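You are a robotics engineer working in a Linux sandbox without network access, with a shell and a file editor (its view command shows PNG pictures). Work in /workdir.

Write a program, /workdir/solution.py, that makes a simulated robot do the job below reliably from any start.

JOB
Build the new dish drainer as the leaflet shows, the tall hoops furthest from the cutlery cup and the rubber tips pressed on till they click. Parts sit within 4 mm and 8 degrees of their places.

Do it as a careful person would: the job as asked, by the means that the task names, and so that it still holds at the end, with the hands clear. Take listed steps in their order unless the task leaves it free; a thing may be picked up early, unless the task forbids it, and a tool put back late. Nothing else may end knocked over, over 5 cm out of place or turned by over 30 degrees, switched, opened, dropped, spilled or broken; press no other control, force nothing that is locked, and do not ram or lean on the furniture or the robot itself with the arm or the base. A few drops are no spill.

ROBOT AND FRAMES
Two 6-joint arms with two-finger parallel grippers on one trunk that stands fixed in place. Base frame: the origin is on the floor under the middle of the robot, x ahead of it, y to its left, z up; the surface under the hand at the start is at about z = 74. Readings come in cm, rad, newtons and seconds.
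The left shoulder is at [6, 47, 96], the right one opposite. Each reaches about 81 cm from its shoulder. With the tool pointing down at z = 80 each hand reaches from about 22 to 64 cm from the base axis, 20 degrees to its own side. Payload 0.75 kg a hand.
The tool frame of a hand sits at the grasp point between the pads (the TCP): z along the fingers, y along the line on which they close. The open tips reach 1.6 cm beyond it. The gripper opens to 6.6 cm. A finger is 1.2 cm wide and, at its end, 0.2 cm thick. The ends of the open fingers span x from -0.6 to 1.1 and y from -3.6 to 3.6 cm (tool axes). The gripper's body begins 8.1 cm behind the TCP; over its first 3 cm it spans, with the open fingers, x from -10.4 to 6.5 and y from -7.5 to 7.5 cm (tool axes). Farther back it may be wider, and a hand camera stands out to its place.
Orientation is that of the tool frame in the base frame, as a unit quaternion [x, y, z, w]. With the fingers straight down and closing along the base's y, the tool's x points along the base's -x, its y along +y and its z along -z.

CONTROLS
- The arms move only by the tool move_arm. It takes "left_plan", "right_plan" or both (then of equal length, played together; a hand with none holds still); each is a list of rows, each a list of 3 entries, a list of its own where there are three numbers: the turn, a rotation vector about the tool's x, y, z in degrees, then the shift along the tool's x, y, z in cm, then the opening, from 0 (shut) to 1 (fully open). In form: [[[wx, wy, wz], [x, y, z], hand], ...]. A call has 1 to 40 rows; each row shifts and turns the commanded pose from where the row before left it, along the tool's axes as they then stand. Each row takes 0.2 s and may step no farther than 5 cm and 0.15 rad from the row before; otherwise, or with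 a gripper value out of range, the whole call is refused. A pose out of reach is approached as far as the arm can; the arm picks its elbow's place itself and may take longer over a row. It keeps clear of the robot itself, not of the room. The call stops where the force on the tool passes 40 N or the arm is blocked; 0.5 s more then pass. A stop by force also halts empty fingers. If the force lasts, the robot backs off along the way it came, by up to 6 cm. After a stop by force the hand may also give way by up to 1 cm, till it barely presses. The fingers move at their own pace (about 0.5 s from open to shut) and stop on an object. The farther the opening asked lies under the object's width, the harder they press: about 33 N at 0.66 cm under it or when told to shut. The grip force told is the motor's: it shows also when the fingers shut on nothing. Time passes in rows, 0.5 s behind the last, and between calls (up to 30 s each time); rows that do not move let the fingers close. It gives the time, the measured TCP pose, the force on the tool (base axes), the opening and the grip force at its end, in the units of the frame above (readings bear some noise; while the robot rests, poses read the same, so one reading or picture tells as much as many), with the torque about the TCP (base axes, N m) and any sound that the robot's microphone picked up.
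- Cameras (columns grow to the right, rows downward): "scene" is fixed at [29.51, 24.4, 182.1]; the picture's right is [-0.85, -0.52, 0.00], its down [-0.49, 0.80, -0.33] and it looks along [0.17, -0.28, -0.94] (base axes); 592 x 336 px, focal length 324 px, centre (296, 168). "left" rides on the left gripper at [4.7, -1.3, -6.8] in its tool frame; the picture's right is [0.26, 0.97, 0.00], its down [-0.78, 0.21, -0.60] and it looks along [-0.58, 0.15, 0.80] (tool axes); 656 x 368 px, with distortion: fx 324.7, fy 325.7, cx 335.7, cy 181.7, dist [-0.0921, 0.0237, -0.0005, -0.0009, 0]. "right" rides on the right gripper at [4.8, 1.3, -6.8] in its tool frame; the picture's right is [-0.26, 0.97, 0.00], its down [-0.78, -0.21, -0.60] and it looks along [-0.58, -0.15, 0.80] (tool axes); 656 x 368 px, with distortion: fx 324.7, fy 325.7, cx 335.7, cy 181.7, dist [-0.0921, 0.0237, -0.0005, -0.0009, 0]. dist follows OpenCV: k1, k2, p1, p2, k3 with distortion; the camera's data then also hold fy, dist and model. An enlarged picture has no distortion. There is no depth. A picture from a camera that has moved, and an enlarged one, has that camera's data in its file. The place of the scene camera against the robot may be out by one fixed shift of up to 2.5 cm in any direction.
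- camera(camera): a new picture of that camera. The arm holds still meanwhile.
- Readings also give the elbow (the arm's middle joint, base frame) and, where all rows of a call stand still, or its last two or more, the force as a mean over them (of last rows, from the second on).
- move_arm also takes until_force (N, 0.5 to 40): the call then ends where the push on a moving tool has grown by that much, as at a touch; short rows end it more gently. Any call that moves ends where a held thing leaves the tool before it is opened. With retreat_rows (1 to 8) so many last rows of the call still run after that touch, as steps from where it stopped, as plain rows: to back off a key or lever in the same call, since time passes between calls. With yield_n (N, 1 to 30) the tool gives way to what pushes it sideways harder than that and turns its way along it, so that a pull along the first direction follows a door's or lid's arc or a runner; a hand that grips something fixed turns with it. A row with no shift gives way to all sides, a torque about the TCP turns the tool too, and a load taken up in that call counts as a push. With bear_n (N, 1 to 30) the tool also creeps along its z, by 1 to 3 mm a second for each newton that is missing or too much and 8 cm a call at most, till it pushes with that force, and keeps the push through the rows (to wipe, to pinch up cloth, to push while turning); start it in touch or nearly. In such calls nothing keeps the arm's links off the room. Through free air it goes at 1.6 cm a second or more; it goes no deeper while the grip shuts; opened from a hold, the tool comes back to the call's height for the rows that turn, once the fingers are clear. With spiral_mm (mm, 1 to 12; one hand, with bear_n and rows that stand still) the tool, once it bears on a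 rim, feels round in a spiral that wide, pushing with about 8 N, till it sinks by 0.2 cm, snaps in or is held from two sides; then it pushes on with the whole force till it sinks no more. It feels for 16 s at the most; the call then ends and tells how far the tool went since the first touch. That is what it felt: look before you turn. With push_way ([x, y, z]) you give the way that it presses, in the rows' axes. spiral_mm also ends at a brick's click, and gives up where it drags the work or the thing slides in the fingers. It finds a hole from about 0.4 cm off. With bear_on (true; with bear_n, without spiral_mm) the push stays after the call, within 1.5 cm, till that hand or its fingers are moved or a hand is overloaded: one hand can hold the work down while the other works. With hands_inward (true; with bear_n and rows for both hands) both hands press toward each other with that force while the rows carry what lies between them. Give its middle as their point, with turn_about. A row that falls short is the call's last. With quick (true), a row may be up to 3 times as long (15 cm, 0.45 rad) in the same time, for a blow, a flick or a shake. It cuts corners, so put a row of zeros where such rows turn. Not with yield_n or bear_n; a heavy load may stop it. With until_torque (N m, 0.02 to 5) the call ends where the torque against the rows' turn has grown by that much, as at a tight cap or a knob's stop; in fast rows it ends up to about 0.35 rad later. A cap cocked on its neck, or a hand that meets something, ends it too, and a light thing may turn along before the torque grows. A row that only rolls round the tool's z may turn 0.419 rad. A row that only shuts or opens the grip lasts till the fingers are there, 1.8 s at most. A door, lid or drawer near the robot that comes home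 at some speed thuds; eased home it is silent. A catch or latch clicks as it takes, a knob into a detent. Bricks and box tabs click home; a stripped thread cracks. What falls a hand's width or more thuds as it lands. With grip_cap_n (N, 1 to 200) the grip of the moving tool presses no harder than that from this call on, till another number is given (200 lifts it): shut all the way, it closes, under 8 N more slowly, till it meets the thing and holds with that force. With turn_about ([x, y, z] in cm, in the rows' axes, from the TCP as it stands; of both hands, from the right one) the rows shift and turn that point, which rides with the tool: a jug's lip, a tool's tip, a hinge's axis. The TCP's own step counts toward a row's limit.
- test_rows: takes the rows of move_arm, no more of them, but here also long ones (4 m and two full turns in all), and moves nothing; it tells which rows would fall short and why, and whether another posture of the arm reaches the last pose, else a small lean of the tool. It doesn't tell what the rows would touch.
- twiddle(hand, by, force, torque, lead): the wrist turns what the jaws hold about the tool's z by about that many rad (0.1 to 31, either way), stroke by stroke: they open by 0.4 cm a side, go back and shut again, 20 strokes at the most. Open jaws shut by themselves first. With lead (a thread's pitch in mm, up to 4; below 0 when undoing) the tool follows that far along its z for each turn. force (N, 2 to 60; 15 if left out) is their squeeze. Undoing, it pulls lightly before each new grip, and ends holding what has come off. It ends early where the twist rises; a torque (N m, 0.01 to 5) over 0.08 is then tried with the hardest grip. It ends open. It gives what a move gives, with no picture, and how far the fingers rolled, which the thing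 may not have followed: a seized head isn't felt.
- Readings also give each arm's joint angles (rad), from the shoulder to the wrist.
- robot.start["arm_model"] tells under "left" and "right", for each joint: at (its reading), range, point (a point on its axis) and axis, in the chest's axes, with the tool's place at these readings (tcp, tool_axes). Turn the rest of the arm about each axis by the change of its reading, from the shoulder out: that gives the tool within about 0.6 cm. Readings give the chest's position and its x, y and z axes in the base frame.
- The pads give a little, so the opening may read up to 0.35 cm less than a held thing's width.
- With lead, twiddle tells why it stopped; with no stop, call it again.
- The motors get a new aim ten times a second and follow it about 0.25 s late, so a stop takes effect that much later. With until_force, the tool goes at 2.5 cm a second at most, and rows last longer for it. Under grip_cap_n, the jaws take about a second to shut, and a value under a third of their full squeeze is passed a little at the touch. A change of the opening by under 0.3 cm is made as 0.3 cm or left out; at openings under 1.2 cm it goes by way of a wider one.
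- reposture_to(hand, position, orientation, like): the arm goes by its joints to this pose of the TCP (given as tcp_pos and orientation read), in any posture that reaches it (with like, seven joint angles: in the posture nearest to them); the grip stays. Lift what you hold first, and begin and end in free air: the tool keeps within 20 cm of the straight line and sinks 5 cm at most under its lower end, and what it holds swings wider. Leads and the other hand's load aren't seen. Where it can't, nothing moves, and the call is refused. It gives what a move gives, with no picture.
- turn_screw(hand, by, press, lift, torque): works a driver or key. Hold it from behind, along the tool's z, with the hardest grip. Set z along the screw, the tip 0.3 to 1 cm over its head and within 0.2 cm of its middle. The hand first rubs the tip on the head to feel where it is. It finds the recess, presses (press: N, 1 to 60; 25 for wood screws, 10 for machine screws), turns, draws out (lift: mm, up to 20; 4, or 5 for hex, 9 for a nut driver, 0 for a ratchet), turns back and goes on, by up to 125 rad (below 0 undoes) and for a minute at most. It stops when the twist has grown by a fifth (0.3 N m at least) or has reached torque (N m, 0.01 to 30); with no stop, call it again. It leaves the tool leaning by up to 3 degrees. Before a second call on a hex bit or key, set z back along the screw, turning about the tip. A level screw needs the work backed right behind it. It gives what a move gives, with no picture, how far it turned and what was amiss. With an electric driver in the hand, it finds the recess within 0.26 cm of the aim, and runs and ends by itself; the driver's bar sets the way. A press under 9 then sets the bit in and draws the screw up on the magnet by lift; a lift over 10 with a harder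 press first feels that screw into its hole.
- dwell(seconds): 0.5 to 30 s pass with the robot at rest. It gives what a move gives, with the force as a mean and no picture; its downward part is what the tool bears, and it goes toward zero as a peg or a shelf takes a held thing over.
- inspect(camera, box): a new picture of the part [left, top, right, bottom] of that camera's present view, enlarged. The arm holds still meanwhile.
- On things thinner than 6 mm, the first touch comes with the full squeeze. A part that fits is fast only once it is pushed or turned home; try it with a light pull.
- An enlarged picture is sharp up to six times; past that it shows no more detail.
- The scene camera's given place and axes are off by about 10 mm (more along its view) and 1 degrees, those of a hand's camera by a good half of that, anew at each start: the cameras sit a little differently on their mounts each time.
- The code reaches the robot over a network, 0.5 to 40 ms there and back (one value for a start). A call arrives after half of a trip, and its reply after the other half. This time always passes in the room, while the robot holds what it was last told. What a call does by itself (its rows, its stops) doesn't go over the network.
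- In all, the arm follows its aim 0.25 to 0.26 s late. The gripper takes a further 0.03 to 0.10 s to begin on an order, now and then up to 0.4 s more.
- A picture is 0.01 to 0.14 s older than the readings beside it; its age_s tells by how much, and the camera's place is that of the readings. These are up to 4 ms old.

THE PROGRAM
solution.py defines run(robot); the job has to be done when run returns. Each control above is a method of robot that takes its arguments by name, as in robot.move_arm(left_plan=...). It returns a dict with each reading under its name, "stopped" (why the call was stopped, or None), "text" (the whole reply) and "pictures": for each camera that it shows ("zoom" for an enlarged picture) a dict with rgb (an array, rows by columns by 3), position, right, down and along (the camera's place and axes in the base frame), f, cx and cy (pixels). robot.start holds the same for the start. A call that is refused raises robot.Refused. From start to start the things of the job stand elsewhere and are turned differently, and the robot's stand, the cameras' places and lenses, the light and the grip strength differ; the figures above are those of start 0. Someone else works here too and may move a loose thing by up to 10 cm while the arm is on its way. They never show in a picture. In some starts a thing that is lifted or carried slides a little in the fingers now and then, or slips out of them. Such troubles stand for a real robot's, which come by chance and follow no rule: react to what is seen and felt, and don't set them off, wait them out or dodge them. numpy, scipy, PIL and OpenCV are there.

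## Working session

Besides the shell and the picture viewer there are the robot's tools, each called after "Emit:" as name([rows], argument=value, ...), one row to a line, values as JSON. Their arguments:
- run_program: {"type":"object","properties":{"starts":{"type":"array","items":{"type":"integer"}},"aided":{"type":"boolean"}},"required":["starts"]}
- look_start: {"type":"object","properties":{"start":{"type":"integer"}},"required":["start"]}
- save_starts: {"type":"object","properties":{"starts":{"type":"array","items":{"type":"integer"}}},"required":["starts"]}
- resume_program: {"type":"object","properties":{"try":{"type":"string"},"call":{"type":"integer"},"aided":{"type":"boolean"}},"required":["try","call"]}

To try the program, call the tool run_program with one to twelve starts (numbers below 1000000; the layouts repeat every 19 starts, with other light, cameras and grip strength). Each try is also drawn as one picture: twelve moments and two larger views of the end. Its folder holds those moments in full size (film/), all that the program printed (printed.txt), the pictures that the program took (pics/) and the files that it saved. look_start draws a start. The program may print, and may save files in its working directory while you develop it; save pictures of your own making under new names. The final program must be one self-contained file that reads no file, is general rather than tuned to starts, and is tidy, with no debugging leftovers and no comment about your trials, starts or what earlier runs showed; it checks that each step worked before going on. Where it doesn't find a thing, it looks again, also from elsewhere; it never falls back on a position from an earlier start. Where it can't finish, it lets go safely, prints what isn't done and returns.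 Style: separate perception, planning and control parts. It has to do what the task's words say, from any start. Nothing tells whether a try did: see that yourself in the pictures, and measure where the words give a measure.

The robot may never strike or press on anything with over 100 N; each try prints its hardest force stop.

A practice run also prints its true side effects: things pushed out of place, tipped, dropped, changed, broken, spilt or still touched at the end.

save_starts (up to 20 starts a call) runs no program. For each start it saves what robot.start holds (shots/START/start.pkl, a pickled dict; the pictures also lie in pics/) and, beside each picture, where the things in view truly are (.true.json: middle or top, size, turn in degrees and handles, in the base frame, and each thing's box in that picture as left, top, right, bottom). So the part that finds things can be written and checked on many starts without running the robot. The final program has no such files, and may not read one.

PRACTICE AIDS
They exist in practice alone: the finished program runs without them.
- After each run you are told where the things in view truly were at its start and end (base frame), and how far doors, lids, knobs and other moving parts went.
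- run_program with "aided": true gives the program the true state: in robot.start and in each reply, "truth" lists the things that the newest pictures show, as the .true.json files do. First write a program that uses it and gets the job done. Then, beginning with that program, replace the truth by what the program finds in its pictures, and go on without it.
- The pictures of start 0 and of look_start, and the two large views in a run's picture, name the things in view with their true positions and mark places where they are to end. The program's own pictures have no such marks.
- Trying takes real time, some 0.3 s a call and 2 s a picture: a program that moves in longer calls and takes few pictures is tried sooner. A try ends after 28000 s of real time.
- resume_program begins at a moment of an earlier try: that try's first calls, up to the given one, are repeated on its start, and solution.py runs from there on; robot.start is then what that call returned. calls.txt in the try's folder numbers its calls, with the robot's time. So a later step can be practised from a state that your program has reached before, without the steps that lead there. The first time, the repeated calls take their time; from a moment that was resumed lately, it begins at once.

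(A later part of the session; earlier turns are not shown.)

```bash
cd /workdir && cat src/00_head.py src/10_geometry.py src/15_body.py src/20_kit.py src/25_robot_shape.py
```

```text
"""Builds the dish drainer with two arms, in the order of its leaflet.

Lengths are in cm and angles in rad; poses are 4 x 4 matrices in the base frame.
"""
import functools
import itertools

import cv2
import numpy as np
from scipy import ndimage
from scipy.optimize import least_squares
from scipy.spatial import ConvexHull, cKDTree
from scipy.spatial.transform import Rotation

HANDS = ("left", "right")
OTHER = {"left": "right", "right": "left"}
SIDE = {"left": -1, "right": 1}
X, Y, Z = np.eye(3)


class Trouble(Exception):
    """A step did not come out as it should."""
# ======================================================================================
# Geometry
# ======================================================================================
def pose(rotation=None, position=None):
    result = np.eye(4)
    if rotation is not None:
        result[:3, :3] = rotation
    if position is not None:
        result[:3, 3] = position
    return result


def inverse(frame):
    return pose(frame[:3, :3].T, -frame[:3, :3].T @ frame[:3, 3])


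def apply(frame, points):
    return np.asarray(points, float) @ frame[:3, :3].T + frame[:3, 3]


def shifted(frame, shift):
    return pose(frame[:3, :3], frame[:3, 3] + shift)


def rotation(vector):
    return cv2.Rodrigues(np.asarray(vector, float))[0]


def rotation_vector(matrix):
    return Rotation.from_matrix(matrix).as_rotvec()


def rot_x(angle):
    c, s = np.cos(angle), np.sin(angle)
    return np.array([[1.0, 0, 0], [0, c, -s], [0, s, c]])


def rot_y(angle):
    c, s = np.cos(angle), np.sin(angle)
    return np.array([[c, 0, s], [0, 1.0, 0], [-s, 0, c]])


def rot_z(angle):
    c, s = np.cos(angle), np.sin(angle)
    return np.array([[c, -s, 0], [s, c, 0], [0, 0, 1.0]])


def unit(vector):
    vector = np.asarray(vector, float)
    return vector / np.maximum(np.linalg.norm(vector, axis=-1, keepdims=True), 1e-12)


def cross(a, b):
    return np.array([a[1] * b[2] - a[2] * b[1], a[2] * b[0] - a[0] * b[2], a[0] * b[1] - a[1] * b[0]])


def axes(z_axis, y_axis):
    """The rotation with this z axis and a y axis as near to the given one as can be."""
    z_axis = unit(z_axis)
    y_axis = unit(y_axis - z_axis * np.dot(y_axis, z_axis))
    return np.column_stack([cross(y_axis, z_axis), y_axis, z_axis])


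def nudged(frame, step):
    """The frame turned by step[:3] and shifted by step[3:6], both in its own axes."""
    return frame @ pose(rotation(step[:3]), step[3:6])


def between(start, end, share):
    turn = rotation_vector(start[:3, :3].T @ end[:3, :3])
    return pose(start[:3, :3] @ rotation(turn * share), start[:3, 3] + (end[:3, 3] - start[:3, 3]) * share)


def gap(a, b):
    """Distance and angle between two poses."""
    cosine = (np.trace(a[:3, :3].T @ b[:3, :3]) - 1) / 2
    return np.linalg.norm(a[:3, 3] - b[:3, 3]), np.arccos(np.clip(cosine, -1, 1))


def heading(frame):
    return np.arctan2(frame[1, 0], frame[0, 0])


def lean(frame):
    return np.arccos(np.clip(frame[2, 2], -1, 1))


def wrapped(angle, period=2 * np.pi):
    return (angle + period / 2) % period - period / 2


def bearing(azimuth, tilt):
    """The direction that leans by tilt from straight down toward this azimuth."""
    return np.array([np.cos(azimuth) * np.sin(tilt), np.sin(azimuth) * np.sin(tilt), -np.cos(tilt)])
def block(low, high):
    return np.array(list(itertools.product(*zip(low, high))), float)


def lathe(profile, sides=24):
    """The corners of a round piece about z with these (radius, height) pairs."""
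    angles = np.arange(sides) * 2 * np.pi / sides
    return np.array([[r * np.cos(a), r * np.sin(a), z] for r, z in profile for a in angles])


def rod(start, end, radius, sides=12):
    along = np.subtract(end, start)
    return apply(pose(axes(along, Y), start), lathe([(radius, 0), (radius, np.linalg.norm(along))], sides))


def tub(levels, corner):
    """The corners of a piece with round upright edges and these (length, width, height) levels."""
    ring = lathe([(corner, 0)], 16) @ rot_z(np.pi / 16).T
    return np.vstack([ring + np.sign(ring) * [length / 2 - corner, width / 2 - corner, 0] + [0, 0, z]
                      for length, width, z in levels])


class Body:
    """A rigid thing made of convex pieces, each given by its material and its corners."""

    def __init__(self, pieces, spacing=0.4, hollow=False):
        self.materials = [material for material, _ in pieces]
        self.pieces = [corners for _, corners in pieces]
        self.corners = np.vstack(self.pieces)
        ends = np.cumsum([len(corners) for corners in self.pieces])
        self.spans = [slice(end - len(corners), end) for end, corners in zip(ends, self.pieces)]
        self.low, self.high = self.corners.min(axis=0), self.corners.max(axis=0)
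        self.middle = (self.low + self.high) / 2
        self.spacing, self.hollow = spacing, hollow

    def faces(self):
        """The planes of all pieces, and the index at which each piece's planes begin."""
        planes = [np.unique(ConvexHull(corners).equations.round(4), axis=0) for corners in self.pieces]
        return np.vstack(planes), np.cumsum([0] + [len(group) for group in planes[:-1]])

    def cloud(self):
        """Points spread over the surface."""
        points = []
        for corners in self.pieces:
            hull = ConvexHull(corners)
            for (a, b, c), plane in zip(corners[hull.simplices], hull.equations):
                if not (self.hollow and plane[2] > 0.9):
                    count = int(max(np.linalg.norm([b - a, c - a, c - b], axis=1)) / self.spacing * 1.5) + 1
                    i, j = np.nonzero(np.add.outer(np.arange(count + 1), np.arange(count + 1)) <= count)
                    points.append(a + np.outer(i / count, b - a) + np.outer(j / count, c - a))
        points = np.vstack(points)
        return points[np.unique(np.floor(points / self.spacing), axis=0, return_index=True)[1]]

    def distances(self, points):
        """A lower bound of each point's distance from the body; below zero inside it."""
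        planes, firsts = self.faces
        return np.maximum.reduceat(planes[:, :3] @ points.T + planes[:, 3:], firsts).min(axis=0)

    def clearance(self, frame, points, enough):
        """How far these points stay from the body at this pose, up to enough."""
        local = (points - frame[:3, 3]) @ frame[:3, :3]
        local = local[np.all(abs(local - self.middle) < self.high - self.middle + enough, axis=1)]
        return self.distances(local).min(initial=enough)
# ======================================================================================
# The kit. The deck's x runs along it toward the cup; each part has its origin at its foot.
# ======================================================================================
TABLE_Z = 74.0
TRAY_FLOOR, DECK_FLOOR = 0.4, 1.4
HOOP_PITCH, HOOP_SPAN, HANDLE_SPAN = 2.6, 9.0, 11.0
SOCKETS = np.array(
    [[-12.5 + HOOP_PITCH * i, -4.0 + s * HOOP_SPAN / 2, 2.9, 0.335, 0.7] for i in range(8) for s in (-1, 1)]
    + [[16.0 * end, s * HANDLE_SPAN / 2, 2.9, 0.335, 0.7] for end in (-1, 1) for s in (-1, 1)]
    + [[-10.98 + 7.495 * i, 8.18, 3.0, 0.75, 1.1] for i in range(3)])


def arch(span, height, corner):
    """The pieces of a wire bent into two legs and a bar."""
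    side = [[span / 2, 0, 0]] + [[span / 2 - corner * (1 - np.cos(a)), 0, height - corner * (1 - np.sin(a))]
                                 for a in np.linspace(0, np.pi / 2, 5)]
    line = np.array(side + [[-x, y, z] for x, y, z in side[::-1]])
    return [("black", rod(a, b, 0.275)) for a, b in zip(line, line[1:])]


BODIES = {
    "tall hoop": Body(arch(HOOP_SPAN, 9.5, 2.0)),
    "low hoop": Body(arch(HOOP_SPAN, 6.0, 2.0)),
    "handle": Body(arch(HANDLE_SPAN, 5.15, 1.0) + [("beech", rod([-4.17, 0, 5.15], [4.17, 0, 5.15], 0.8, 24))]),
    "post": Body([("beech", lathe([(0.68, 0), (0.68, 11.0)])), ("beech", lathe([(0.43, 11.0), (0.43, 12.05)]))]),
    "tip": Body([("teal", lathe([(0.93, 0), (0.93, 1.62), (0.62, 2.0)]))]),
    "cup": Body([("black", tub([(10.65, 5.25, 0), (11.0, 5.6, 7.85)], 0.6))], hollow=True),
    "dish": Body([("black", tub([(6.6, 5.2, 0), (7.0, 5.6, 2.5)], 0.6))], hollow=True),
    "divider": Body([("teal", np.array([[side * x, y, z] for x, z in [(2.4, 0), (2.4, 7.65), (1.54, 9.62), (1.25, 9.82)]
                                        for side in (-1, 1) for y in (-0.18, 0.18)]))]),
}
CUP_SEAT, DISH_SEAT = (11.03, -4.5), (11.03, 6.8)


def frame_walls(seat, length, top):
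    half = np.array([3.18, length / 2])
    return [("deck", block((*(seat + low), DECK_FLOOR), (*(seat + high), top)))
            for side in (-1, 1) for way in np.eye(2)
            for low, high in [(-half * (1 - way) + side * way * (half - 0.33), half * (1 - way) + side * way * half)]]


DECK = Body([("deck", lathe([(r, DECK_FLOOR), (r, 3.0)], 12) + [u, v, 0]) for u, v, _, _, r in SOCKETS]
            + frame_walls(CUP_SEAT, 11.75, 2.6) + frame_walls(DISH_SEAT, 7.7, 2.25))
DECK_PLATE = Body([("deck", block((-17.5, -12, 0), (17.5, 12, 2.0)))])
LEAFLET = Body([("deck", np.vstack([block((-27, 14, 0), (27, 45, 0)), block((-27, 24, 32), (27, 45, 32))]))])
# ======================================================================================
# The robot's own shape
# ======================================================================================
# A finger's cross-sections: tool z, from x, to x, inner and outer face beyond the half opening.
FINGER = [(1.75, -0.45, 0.85, 0.0, 0.22), (-4.8, -3.15, 2.2, 0.55, 2.9), (-7.2, -2.4, 2.0, 0.6, 2.9)]
LINKS = [Body([("robot", block((-8, -4, -4), (4, 4, 33)))], 2.0),
         Body([("robot", block((-3, -4, -3), (3, 4, 32.5)))], 2.0),
         Body([("robot", block((-3, -3.5, -2.5), (4.5, 3.5, 7)))], 1.5)]


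@functools.cache
def palm_body(hand):
    side = SIDE[hand]
    blocks = [((-3.1, -7.6, -9.8), (1.9, 7.6, -7.1)), ((-4.1, -2.4, -13.8), (3.0, 2.4, -8.4)),
              ((-12.5, -2.8, -14.5), (-4.0, 2.8, -9.3)), ((1.8, -0.2 * side, -9.4), (6.5, 2.8 * side, -6.8))]
    return Body([("robot", block(*corners)) for corners in blocks], 1.0)


@functools.cache
def _finger_body(tenths):
    pieces = []
    for side in (-1, 1):
        rings = [block((x0, side * (tenths / 20 + inner), z), (x1, side * (tenths / 20 + outer), z))
                 for z, x0, x1, inner, outer in FINGER]
        pieces += [np.vstack(rings), np.vstack([rings[1], block((1.5, rings[1][0, 1], -5.6), (2.7, rings[1][2, 1], -3.4))])]
    return Body([("robot", corners) for corners in pieces], 0.5)


def finger_body(opening):
    return _finger_body(int(round(opening * 10)))


PLATFORM = Body([("robot", block((-25, -60, 60), (18, 60, 83.3)))])


def arm_things(hand, chain, q, opening):
    """The (body, pose) pairs of an arm at these readings, from the upper arm to the fingers."""
    tool = chain.tool(q)
    return [*zip(LINKS, chain.frames(q + chain.error[:6])), (palm_body(hand), tool), (finger_body(opening), tool)]
```

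```bash
cd /workdir && cat src/30_kinematics.py src/40_view.py src/42_calib.py
```

```text
# ======================================================================================
# Kinematics
# ======================================================================================
class Chain:
    """One arm's six joints: as the motors read them, and as they truly stand."""

    # How far the true arm may differ from the told one: joint offsets, shift and tilt of the base,
    # lengths of the upper arm and the forearm, and sag of four joints.
    SPREAD = np.r_[np.radians([2.0, 0.5, 0.5, 5.0, 1.5, 5.0]), [0.2] * 3, [0.005] * 2, [0.1] * 2, [0.005] * 4]

    def __init__(self, hand, start):
        model = start["arm_model"][hand]
        used = [0, 1, 3, 4, 5, 6]
        points = np.array(model["point"])
        upper = points[3] - points[1]
        self.side = SIDE[hand]
        self.shoulder = np.round(np.array(start["chest position"]) + points[1], 1)
        self.upper = np.linalg.norm(upper)
        self.crank = np.arctan2(np.hypot(*upper[:2]), upper[2]) - model["at"][1]
        self.fore = round(np.linalg.norm(points[5] - points[3]), 1)
        self.hand = round(np.linalg.norm(model["tcp"] - points[5]), 1)
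        self.limits = np.array(model["range"])[used]
        self.limits[2, 0] = self.crank + 0.02
        self.error = np.zeros(len(self.SPREAD))

    def frames(self, q, longer=(0.0, 0.0)):
        """Upper arm, forearm, wrist and tool frames at these angles; each has its z along the link."""
        s = self.side
        base = rot_z(s * q[0])
        upper = base @ rot_y(q[1] + self.crank)
        fore = base @ rot_y(q[1] + q[2])
        rolled = fore @ rot_z(s * q[3])
        wrist = rolled @ rot_y(q[4])
        elbow_at = self.shoulder + upper[:, 2] * (self.upper + longer[0])
        wrist_at = elbow_at + fore[:, 2] * (self.fore + longer[1])
        return (pose(upper, self.shoulder), pose(rolled, elbow_at), pose(wrist, wrist_at),
                pose(wrist @ rot_z(s * q[5]), wrist_at + wrist[:, 2] * self.hand))

    def forward(self, q):
        return self.frames(q)[3]

    def solve(self, tool):
        """The elbow-up angles that give this tool pose, or None if it is too far."""
        s = self.side
        wrist = tool[:3, 3] - self.hand * tool[:3, 2] - self.shoulder
        reach = np.hypot(wrist[0], wrist[1])
        cosine = (reach ** 2 + wrist[2] ** 2 - self.upper ** 2 - self.fore ** 2) / (2 * self.upper * self.fore)
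        if abs(cosine) > 1:
            return None
        bend = np.arccos(cosine)
        rise = np.arctan2(reach, wrist[2]) - np.arctan2(self.fore * np.sin(bend), self.upper + self.fore * cosine)
        azimuth = np.arctan2(wrist[1], wrist[0])
        m = (rot_z(azimuth) @ rot_y(rise + bend)).T @ tool[:3, :3]
        return np.array([s * azimuth, rise - self.crank, bend + self.crank, s * np.arctan2(m[1, 2], m[0, 2]),
                         np.arccos(np.clip(m[2, 2], -1, 1)), s * np.arctan2(m[2, 1], -m[2, 0])])

    def jacobian(self, q):
        """Shift (rows 0 to 2) and turn (rows 3 to 5) of the tool for each joint, in base axes."""
        upper, fore, wrist, tool = self.frames(q)
        joints = [(self.side * Z, upper), (upper[:3, 1], upper), (upper[:3, 1], fore),
                  (self.side * fore[:3, 2], wrist), (wrist[:3, 1], wrist), (self.side * wrist[:3, 2], wrist)]
        return np.array([np.r_[cross(axis, tool[:3, 3] - at[:3, 3]), axis] for axis, at in joints]).T

    def room(self, q):
        """How far these readings stay from the joints' stops and from stretched postures."""
        return min(np.min(q - self.limits[:, 0]), np.min(self.limits[:, 1] - q), q[2] - self.crank - 0.15, q[4] - 0.2)

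    def load(self, q):
        """How the arm's weight bears on each joint; about 1 with the links beyond it level."""
        s, c = np.sin(q[1] + q[2]), np.cos(q[1] + q[2])
        hand = np.sin(q[4]) * np.cos(q[3]) * c + np.cos(q[4]) * s
        return np.array([0, np.sin(q[1] + self.crank) + 0.7 * s + 0.15 * hand, s + 0.2 * hand,
                         -np.sin(q[4]) * np.sin(q[3]) * s, np.cos(q[4]) * np.cos(q[3]) * s + np.sin(q[4]) * c, 0])

    def tool(self, q):
        """The true tool pose at these readings."""
        error = self.error
        tool = self.frames(q + error[:6] + np.r_[0, error[13:], 0] * self.load(q), error[11:13])[3]
        tilt = rot_x(error[9]) @ rot_y(error[10])
        return pose(tilt @ tool[:3, :3], tilt @ (tool[:3, 3] - self.shoulder) + self.shoulder + error[6:9])

    def reach(self, tool, room=0.0):
        """Readings at which the tool has this pose to a few millimetres, or None."""
        q = self.solve(tool)
        if q is None:
            return None
        q = q - self.error[:6]
        q[5] = wrapped(q[5])
        return q if self.room(q) >= room else None

    def exact(self, tool, q):
        """The readings near q at which the tool truly has this pose."""
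        for _ in range(3):
            at = self.tool(q)
            miss = np.r_[tool[:3, 3] - at[:3, 3], rotation_vector(tool[:3, :3] @ at[:3, :3].T)]
            q = q + np.linalg.solve(self.jacobian(q + self.error[:6]), miss)
        return q
# ======================================================================================
# Perception: pictures and cameras
# ======================================================================================
# For each material: the mix of the colours' logarithms in which it stands out from what lies around it.
TONES = {"black": (-0.5, -0.5, -0.5), "beech": (2.4, 0.0, -3.0), "teal": (-2.0, 2.0, 0.0)}
MATERIALS = [*TONES, "deck", "robot"]


class View:
    """A picture with its lens, and the joint readings of the hand that took it."""

    def __init__(self, picture, hand, q):
        self.hand, self.q = hand, q
        self.rgb = np.asarray(picture["rgb"])
        self.gray = self.rgb.astype(np.float32).mean(axis=2)
        self.size = np.array(self.gray.shape[::-1])
        self.focal = np.array([picture["f"], picture.get("fy") or picture["f"]], float)
        self.centre = np.array([picture["cx"], picture["cy"]]) - 0.5
        self.dist = None if picture.get("dist") is None else np.array(picture["dist"], float)
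        self.pose = None
        self.tones = {}

    def tone(self, material):
        if material not in self.tones:
            colours = np.log(cv2.GaussianBlur(self.rgb.astype(np.float32), (0, 0), 0.7) + 12)
            self.tones[material] = colours @ np.float32(TONES[material])
        return self.tones[material]

    def project(self, points, camera=None):
        """Pixels of these points; those beside or behind the camera land far outside."""
        camera = self.pose if camera is None else camera
        local = (np.asarray(points, float) - camera[:3, 3]) @ camera[:3, :3]
        depth = np.maximum(local[..., 2], 1e-3)
        x, y = local[..., 0] / depth, local[..., 1] / depth
        if self.dist is not None:
            k1, k2, p1, p2, _ = self.dist
            r = np.minimum(x * x + y * y, 3.0)
            scale = 1 + k1 * r + k2 * r * r
            x, y = (x * (scale + 2 * p1 * np.clip(y, -2, 2)) + p2 * (r + 2 * np.minimum(x * x, 3)),
                    y * (scale + 2 * p2 * np.clip(x, -2, 2)) + p1 * (r + 2 * np.minimum(y * y, 3)))
        return np.clip(np.stack([x, y], axis=-1) * self.focal + self.centre, -9999, 9999)

    def inside(self, pixels, border=0.0):
        return np.all((pixels >= border) & (pixels <= self.size - 1 - border), axis=-1)


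def sample(image, pixels):
    """The image's values at these pixels."""
    flat = pixels.reshape(-1, 2).astype(np.float32)
    padded = np.zeros((-(-max(len(flat), 1) // 1024) * 1024, 2), np.float32)
    padded[:len(flat)] = flat
    values = cv2.remap(image, padded.reshape(-1, 1024, 2), None, cv2.INTER_LINEAR, borderMode=cv2.BORDER_REPLICATE)
    return values.reshape((-1,) + image.shape[2:])[:len(flat)].reshape(pixels.shape[:-1] + image.shape[2:])


def camera_pose(picture):
    u, _, v = np.linalg.svd(np.column_stack([picture["right"], picture["down"], picture["along"]]))
    return pose(u @ v, picture["position"])


def tool_reading(reply, hand):
    return pose(Rotation.from_quat(reply[hand + "_orientation"]).as_matrix(), reply[hand + "_tcp_pos"])


def joint_reading(reply, hand, chain):
    """The joint angles, sharpened by the finer reading of the tool's pose."""
    q = np.delete(reply[hand + "_joint angles"], 2)
    told, at = tool_reading(reply, hand), chain.forward(q)
    miss = np.r_[told[:3, 3] - at[:3, 3], rotation_vector(told[:3, :3] @ at[:3, :3].T)]
    weight = np.array([1 / 0.012] * 3 + [1 / 0.0008] * 3)
    rows = np.vstack([chain.jacobian(q) * weight[:, None], np.eye(6) / 0.0007])
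    return q + np.linalg.lstsq(rows, np.r_[miss * weight, np.zeros(6)], rcond=None)[0]


class HandCamera:
    """Takes the pictures of one hand's camera and knows how it sits on the tool."""

    def __init__(self, robot, hand, chain):
        self.robot, self.hand, self.chain = robot, hand, chain
        picture = robot.start["pictures"][hand]
        q = joint_reading(robot.start, hand, chain)
        self.told_mount = inverse(chain.forward(q)) @ camera_pose(picture)
        self.error = np.zeros(6)
        self.lens = View(picture, hand, q)

    @property
    def mount(self):
        return nudged(self.told_mount, self.error)

    def place(self, view):
        view.pose = self.chain.tool(view.q) @ self.mount
        return view

    def _view(self, picture):
        q = self.chain.solve(camera_pose(picture) @ inverse(self.told_mount))
        return self.place(View(picture, self.hand, q))

    def whole(self):
        return self._view(self.robot.camera(camera=self.hand)["pictures"][self.hand])

    def zoom(self, points, q, margin=8.0):
        """An enlarged picture that takes in these points, with the arm at readings q."""
        size = self.lens.size
        pixels = np.clip(self.lens.project(points, self.chain.tool(q) @ self.mount), 0, size)
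        low, high = pixels.min(axis=0) - margin, pixels.max(axis=0) + margin
        span = size * np.clip(np.max((high - low) / size), 1 / 6, 1)
        corner = np.clip((low + high - span) / 2, 0, size - span)
        box = [int(round(value)) for value in np.r_[corner, corner + span]]
        return self._view(self.robot.inspect(camera=self.hand, box=box)["pictures"]["zoom"])

    def aimed(self, target, distance, direction, up, pixel=(330, 80)):
        """The tool pose from which target shows at this pixel, seen along direction, the camera on its up side."""
        mount = self.mount
        ray = mount[:3, :3] @ unit(np.r_[(pixel - self.lens.centre) / self.lens.focal, 1])
        turn = axes(direction, cross(direction, up)) @ axes(ray, cross(ray, X)).T
        return pose(turn, target - distance * unit(direction) - turn @ mount[:3, 3])
# ======================================================================================
# Perception: the deck's sockets, and the calibration of the arms on them
# ======================================================================================
def find_rings(view, height, middle, reach=32.0):
    """Places and pixels of light rings round dark holes on the level plane at this height."""
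    step = 0.1
    xs, ys = np.meshgrid(np.arange(-reach, reach, step) + middle[0], np.arange(-reach, reach, step) + middle[1])
    pixels = view.project(np.stack([xs, ys, np.full_like(xs, height)], axis=-1)).astype(np.float32)
    image = cv2.GaussianBlur(np.log(cv2.remap(view.gray, pixels, None, cv2.INTER_LINEAR) + 10), (0, 0), 0.7)
    response = np.zeros_like(image)
    for hole, wall in np.unique(SOCKETS[:, 3:], axis=0) / step:
        def around(radius):
            moves = [np.float32([[1, 0, radius * np.cos(a)], [0, 1, radius * np.sin(a)]])
                     for a in np.arange(10) * np.pi / 5]
            return np.array([cv2.warpAffine(image, m, image.shape[::-1]) for m in moves])
        rim = around((hole + wall) / 2)
        rise = rim - around(hole / 2)
        least = rise.min(axis=0)
        response = np.maximum(response, np.where(least > 0.03, (least + rise.mean(axis=0)) / 2 - rim.std(axis=0), 0))
    peaks = (response == cv2.dilate(response, np.ones((13, 13), np.uint8))) & (response > 0.12)
    peaks &= view.inside(pixels, 3)
    best = np.argsort(-response[peaks])[:60]
    return np.c_[xs[peaks], ys[peaks]][best], pixels[peaks][best].astype(float)


def fit_pattern(model, places, everything):
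    """Where all points of the pattern lie if those in model lie at places, allowing for a slight perspective."""
    ones, zeros = np.c_[model, np.ones(len(model))], np.zeros((len(model), 3))
    middle = places.mean(axis=0)
    x, y = (places - middle).T
    rows = np.vstack([np.c_[ones, zeros, -model * x[:, None]], np.c_[zeros, ones, -model * y[:, None]],
                      np.c_[np.zeros((2, 6)), np.eye(2) * 20]])
    warp = np.r_[np.linalg.lstsq(rows, np.r_[x, y, 0, 0], rcond=None)[0], 1].reshape(3, 3)
    mapped = np.c_[everything, np.ones(len(everything))] @ warp.T
    return mapped[:, :2] / mapped[:, 2:] + middle


def match_sockets(places):
    """Indices of the sockets and of their rings under the best placing of the deck's pattern, or None."""
    model = SOCKETS[:, :2]
    if len(places) < 8:
        return None
    tree, found, tried = cKDTree(places), [], set()
    steps = places[None] - places[:, None]
    for a, b in zip(*np.nonzero(abs(np.linalg.norm(steps, axis=2) / HOOP_PITCH - 1) < 0.25)):
        along = steps[a, b] / HOOP_PITCH
        miss, c = tree.query(places[a] + np.array([-along[1], along[0]]) * HOOP_SPAN)
        if miss > 2.2:
            continue
        for first in range(0, 14, 2):
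            guess = (model - model[first]) @ np.array([along, steps[a, c] / HOOP_SPAN]) + places[a]
            for tolerance in (0.7, 0.8, 0.6, 0.35):
                miss, ring = tree.query(guess)
                socket = np.nonzero(miss < tolerance)[0]
                ring = ring[socket]
                key = (tolerance, tuple(socket), tuple(ring))
                if len(set(ring)) < max(5, len(ring)) or np.ptp(model[socket, 1]) < 5 or key in tried:
                    break
                tried.add(key)
                guess = fit_pattern(model[socket], places[ring], model)
            else:
                found.append((len(socket) + np.sum(socket >= 16), socket, ring))
    if not found:
        return None
    score, socket, ring = max(found, key=lambda entry: entry[0])
    pairs = set(zip(socket, ring))
    rival = max([entry[0] for entry in found if len(pairs & set(zip(*entry[1:]))) < 3], default=0)
    return (socket, ring) if len(socket) >= 9 and score >= rival + 2 else None


def camera_from_points(view, guess, points, pixels):
    def misses(step):
        return np.r_[(view.project(points, nudged(guess, step)) - pixels).ravel(), step * 0.01]
    return nudged(guess, least_squares(misses, np.zeros(6), method="lm").x)


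def socket_centres(view, camera, which):
    """Sub-pixel centres of those of these sockets that show a clean hole; camera is in the deck's frame."""
    angles = np.arange(20) * np.pi / 10
    ways = np.c_[np.cos(angles), np.sin(angles), np.zeros(20)]
    basis = np.c_[ways[:, :2], np.ones(20)]
    offsets = np.linspace(-0.2, 0.2, 21)
    image = cv2.GaussianBlur(view.gray, (0, 0), 0.6)
    kept, centres = [], []
    for index in which:
        centre, radius = SOCKETS[index, :3].copy(), SOCKETS[index, 3]
        for _ in range(3):
            pixels = view.project(centre + (radius + offsets)[None, :, None] * ways[:, None], camera)
            slope = ndimage.gaussian_filter1d(sample(image, pixels), 1.0, axis=1, order=1, mode="nearest")
            weight = np.maximum(slope - 0.5 * slope.max(axis=1, keepdims=True), 0) + 1e-9
            edge = weight @ offsets / weight.sum(axis=1)
            fit = np.linalg.lstsq(basis, edge, rcond=None)[0]
            centre[:2] += fit[:2]
        clean = np.std(edge - basis @ fit) < 0.035 and abs(fit[2]) < 0.07 and slope.max(axis=1).min() > 0.4
        if clean and view.inside(pixels).all():
            kept.append(index)
            centres.append(view.project(centre, camera))
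    return np.array(kept, int), np.array(centres).reshape(-1, 2)


class Sighting:
    """A camera's pose against the deck, and how sure each of its directions is."""

    def __init__(self, view, guess, points, pixels):
        self.hand, self.q, self.stay = view.hand, view.q, 0
        camera = camera_from_points(view, guess, points, pixels)
        at = view.project(points, camera)
        noise = 0.15 + 0.08 * view.focal[0] / 325
        slope = np.array([(view.project(points, nudged(camera, step)) - at).ravel() / 1e-5 / noise
                          for step in np.eye(6) * 1e-5]).T
        spread = np.linalg.inv(slope.T @ slope + np.eye(6) * 0.01) + np.diag([0.0004 ** 2] * 3 + [0.01 ** 2] * 3)
        sizes, ways = np.linalg.eigh(spread)
        self.back, self.weight = inverse(camera), (ways / np.sqrt(sizes)).T

    def miss(self, camera):
        m = self.back @ camera
        return self.weight @ [(m[2, 1] - m[1, 2]) / 2, (m[0, 2] - m[2, 0]) / 2, (m[1, 0] - m[0, 1]) / 2, *m[:3, 3]]


class Calibration:
    """Joint offsets, camera mounts and the deck's pose, fitted to all sightings of the deck's sockets."""

    MOUNT_SPREAD = np.r_[np.radians([0.6] * 3), [0.5] * 3]

    def __init__(self, cameras):
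        self.cameras = cameras
        self.sightings = []
        self.stays = []
        self.table = TABLE_Z

    @property
    def deck(self):
        x, y, turn = self.stays[-1]
        return pose(rot_z(turn), [x, y, self.table])

    def count(self, hand):
        return sum(seen.hand == hand for seen in self.sightings)

    def add(self, view, middle):
        """Finds the sockets in a picture and fits anew. Tells whether they were found."""
        places, pixels = find_rings(view, self.table + SOCKETS[0, 2], middle)
        pairs = match_sockets(places)
        if pairs is None:
            return False
        sockets, rings = pairs
        flat = cv2.estimateAffinePartial2D(SOCKETS[sockets, :2], places[rings], method=cv2.LMEDS)[0]
        stay = np.array([flat[0, 2], flat[1, 2], np.arctan2(flat[1, 0], flat[0, 0])])
        guess = inverse(pose(rot_z(stay[2]), [stay[0], stay[1], self.table])) @ view.pose
        camera = camera_from_points(view, guess, SOCKETS[sockets, :3], pixels[rings])
        sockets, centres = socket_centres(view, camera, range(len(SOCKETS)))
        if len(sockets) < 6 or np.ptp(SOCKETS[sockets, 1]) < 5 or gap(guess, camera)[1] > 0.3:
            return False
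        seen = Sighting(view, camera, SOCKETS[sockets, :3], centres)
        before, stays = self._pack(), list(self.stays)
        self.sightings.append(seen)
        for option in ([stays] if stays else []) + [stays + [stay]]:
            self._unpack(before)
            self.stays, seen.stay = option, len(option) - 1
            if self._fit() < 6:
                return True
        self.sightings.pop()
        self._unpack(before)
        return False

    def _pack(self):
        arms = [np.r_[camera.chain.error / Chain.SPREAD, camera.error / self.MOUNT_SPREAD]
                for camera in self.cameras.values()]
        return np.concatenate(arms + [[(self.table - TABLE_Z) / 0.3]] + self.stays)

    def _unpack(self, values):
        size = len(Chain.SPREAD) + 6
        for k, camera in enumerate(self.cameras.values()):
            camera.chain.error = values[size * k:size * k + size - 6] * Chain.SPREAD
            camera.error = values[size * k + size - 6:size * k + size] * self.MOUNT_SPREAD
        self.table = TABLE_Z + values[2 * size] * 0.3
        self.stays = list(values[2 * size + 1:].reshape(-1, 3))

    def _relative(self, values):
        """Each sighting's camera pose in the deck's frame."""
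        self._unpack(values)
        mounts = {hand: camera.mount for hand, camera in self.cameras.items()}
        decks = [inverse(pose(rot_z(turn), [x, y, self.table])) for x, y, turn in self.stays]
        return [decks[seen.stay] @ self.cameras[seen.hand].chain.tool(seen.q) @ mounts[seen.hand]
                for seen in self.sightings]

    def _fit(self):
        """Fits all unknowns and gives the miss of the worst fitting picture, in units of its noise."""
        values = self._pack()
        bound = len(values) - 3 * len(self.stays)

        def residuals(at):
            misses = [seen.miss(camera) for seen, camera in zip(self.sightings, self._relative(at))]
            return np.concatenate(misses + [at[:bound]])

        for _ in range(5):
            at = residuals(values)
            slope = np.array([(residuals(values + step) - at) / 1e-5 for step in np.eye(len(values)) * 1e-5]).T
            step = np.linalg.lstsq(slope, -at, rcond=1e-9)[0]
            values = values + step
            if np.abs(slope @ step).max() < 0.3:
                break
        at = residuals(values)
        return max(np.abs(at[-bound:]).max() * 1.2, np.linalg.norm(at[:-bound].reshape(-1, 6), axis=1).max(initial=0))
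```

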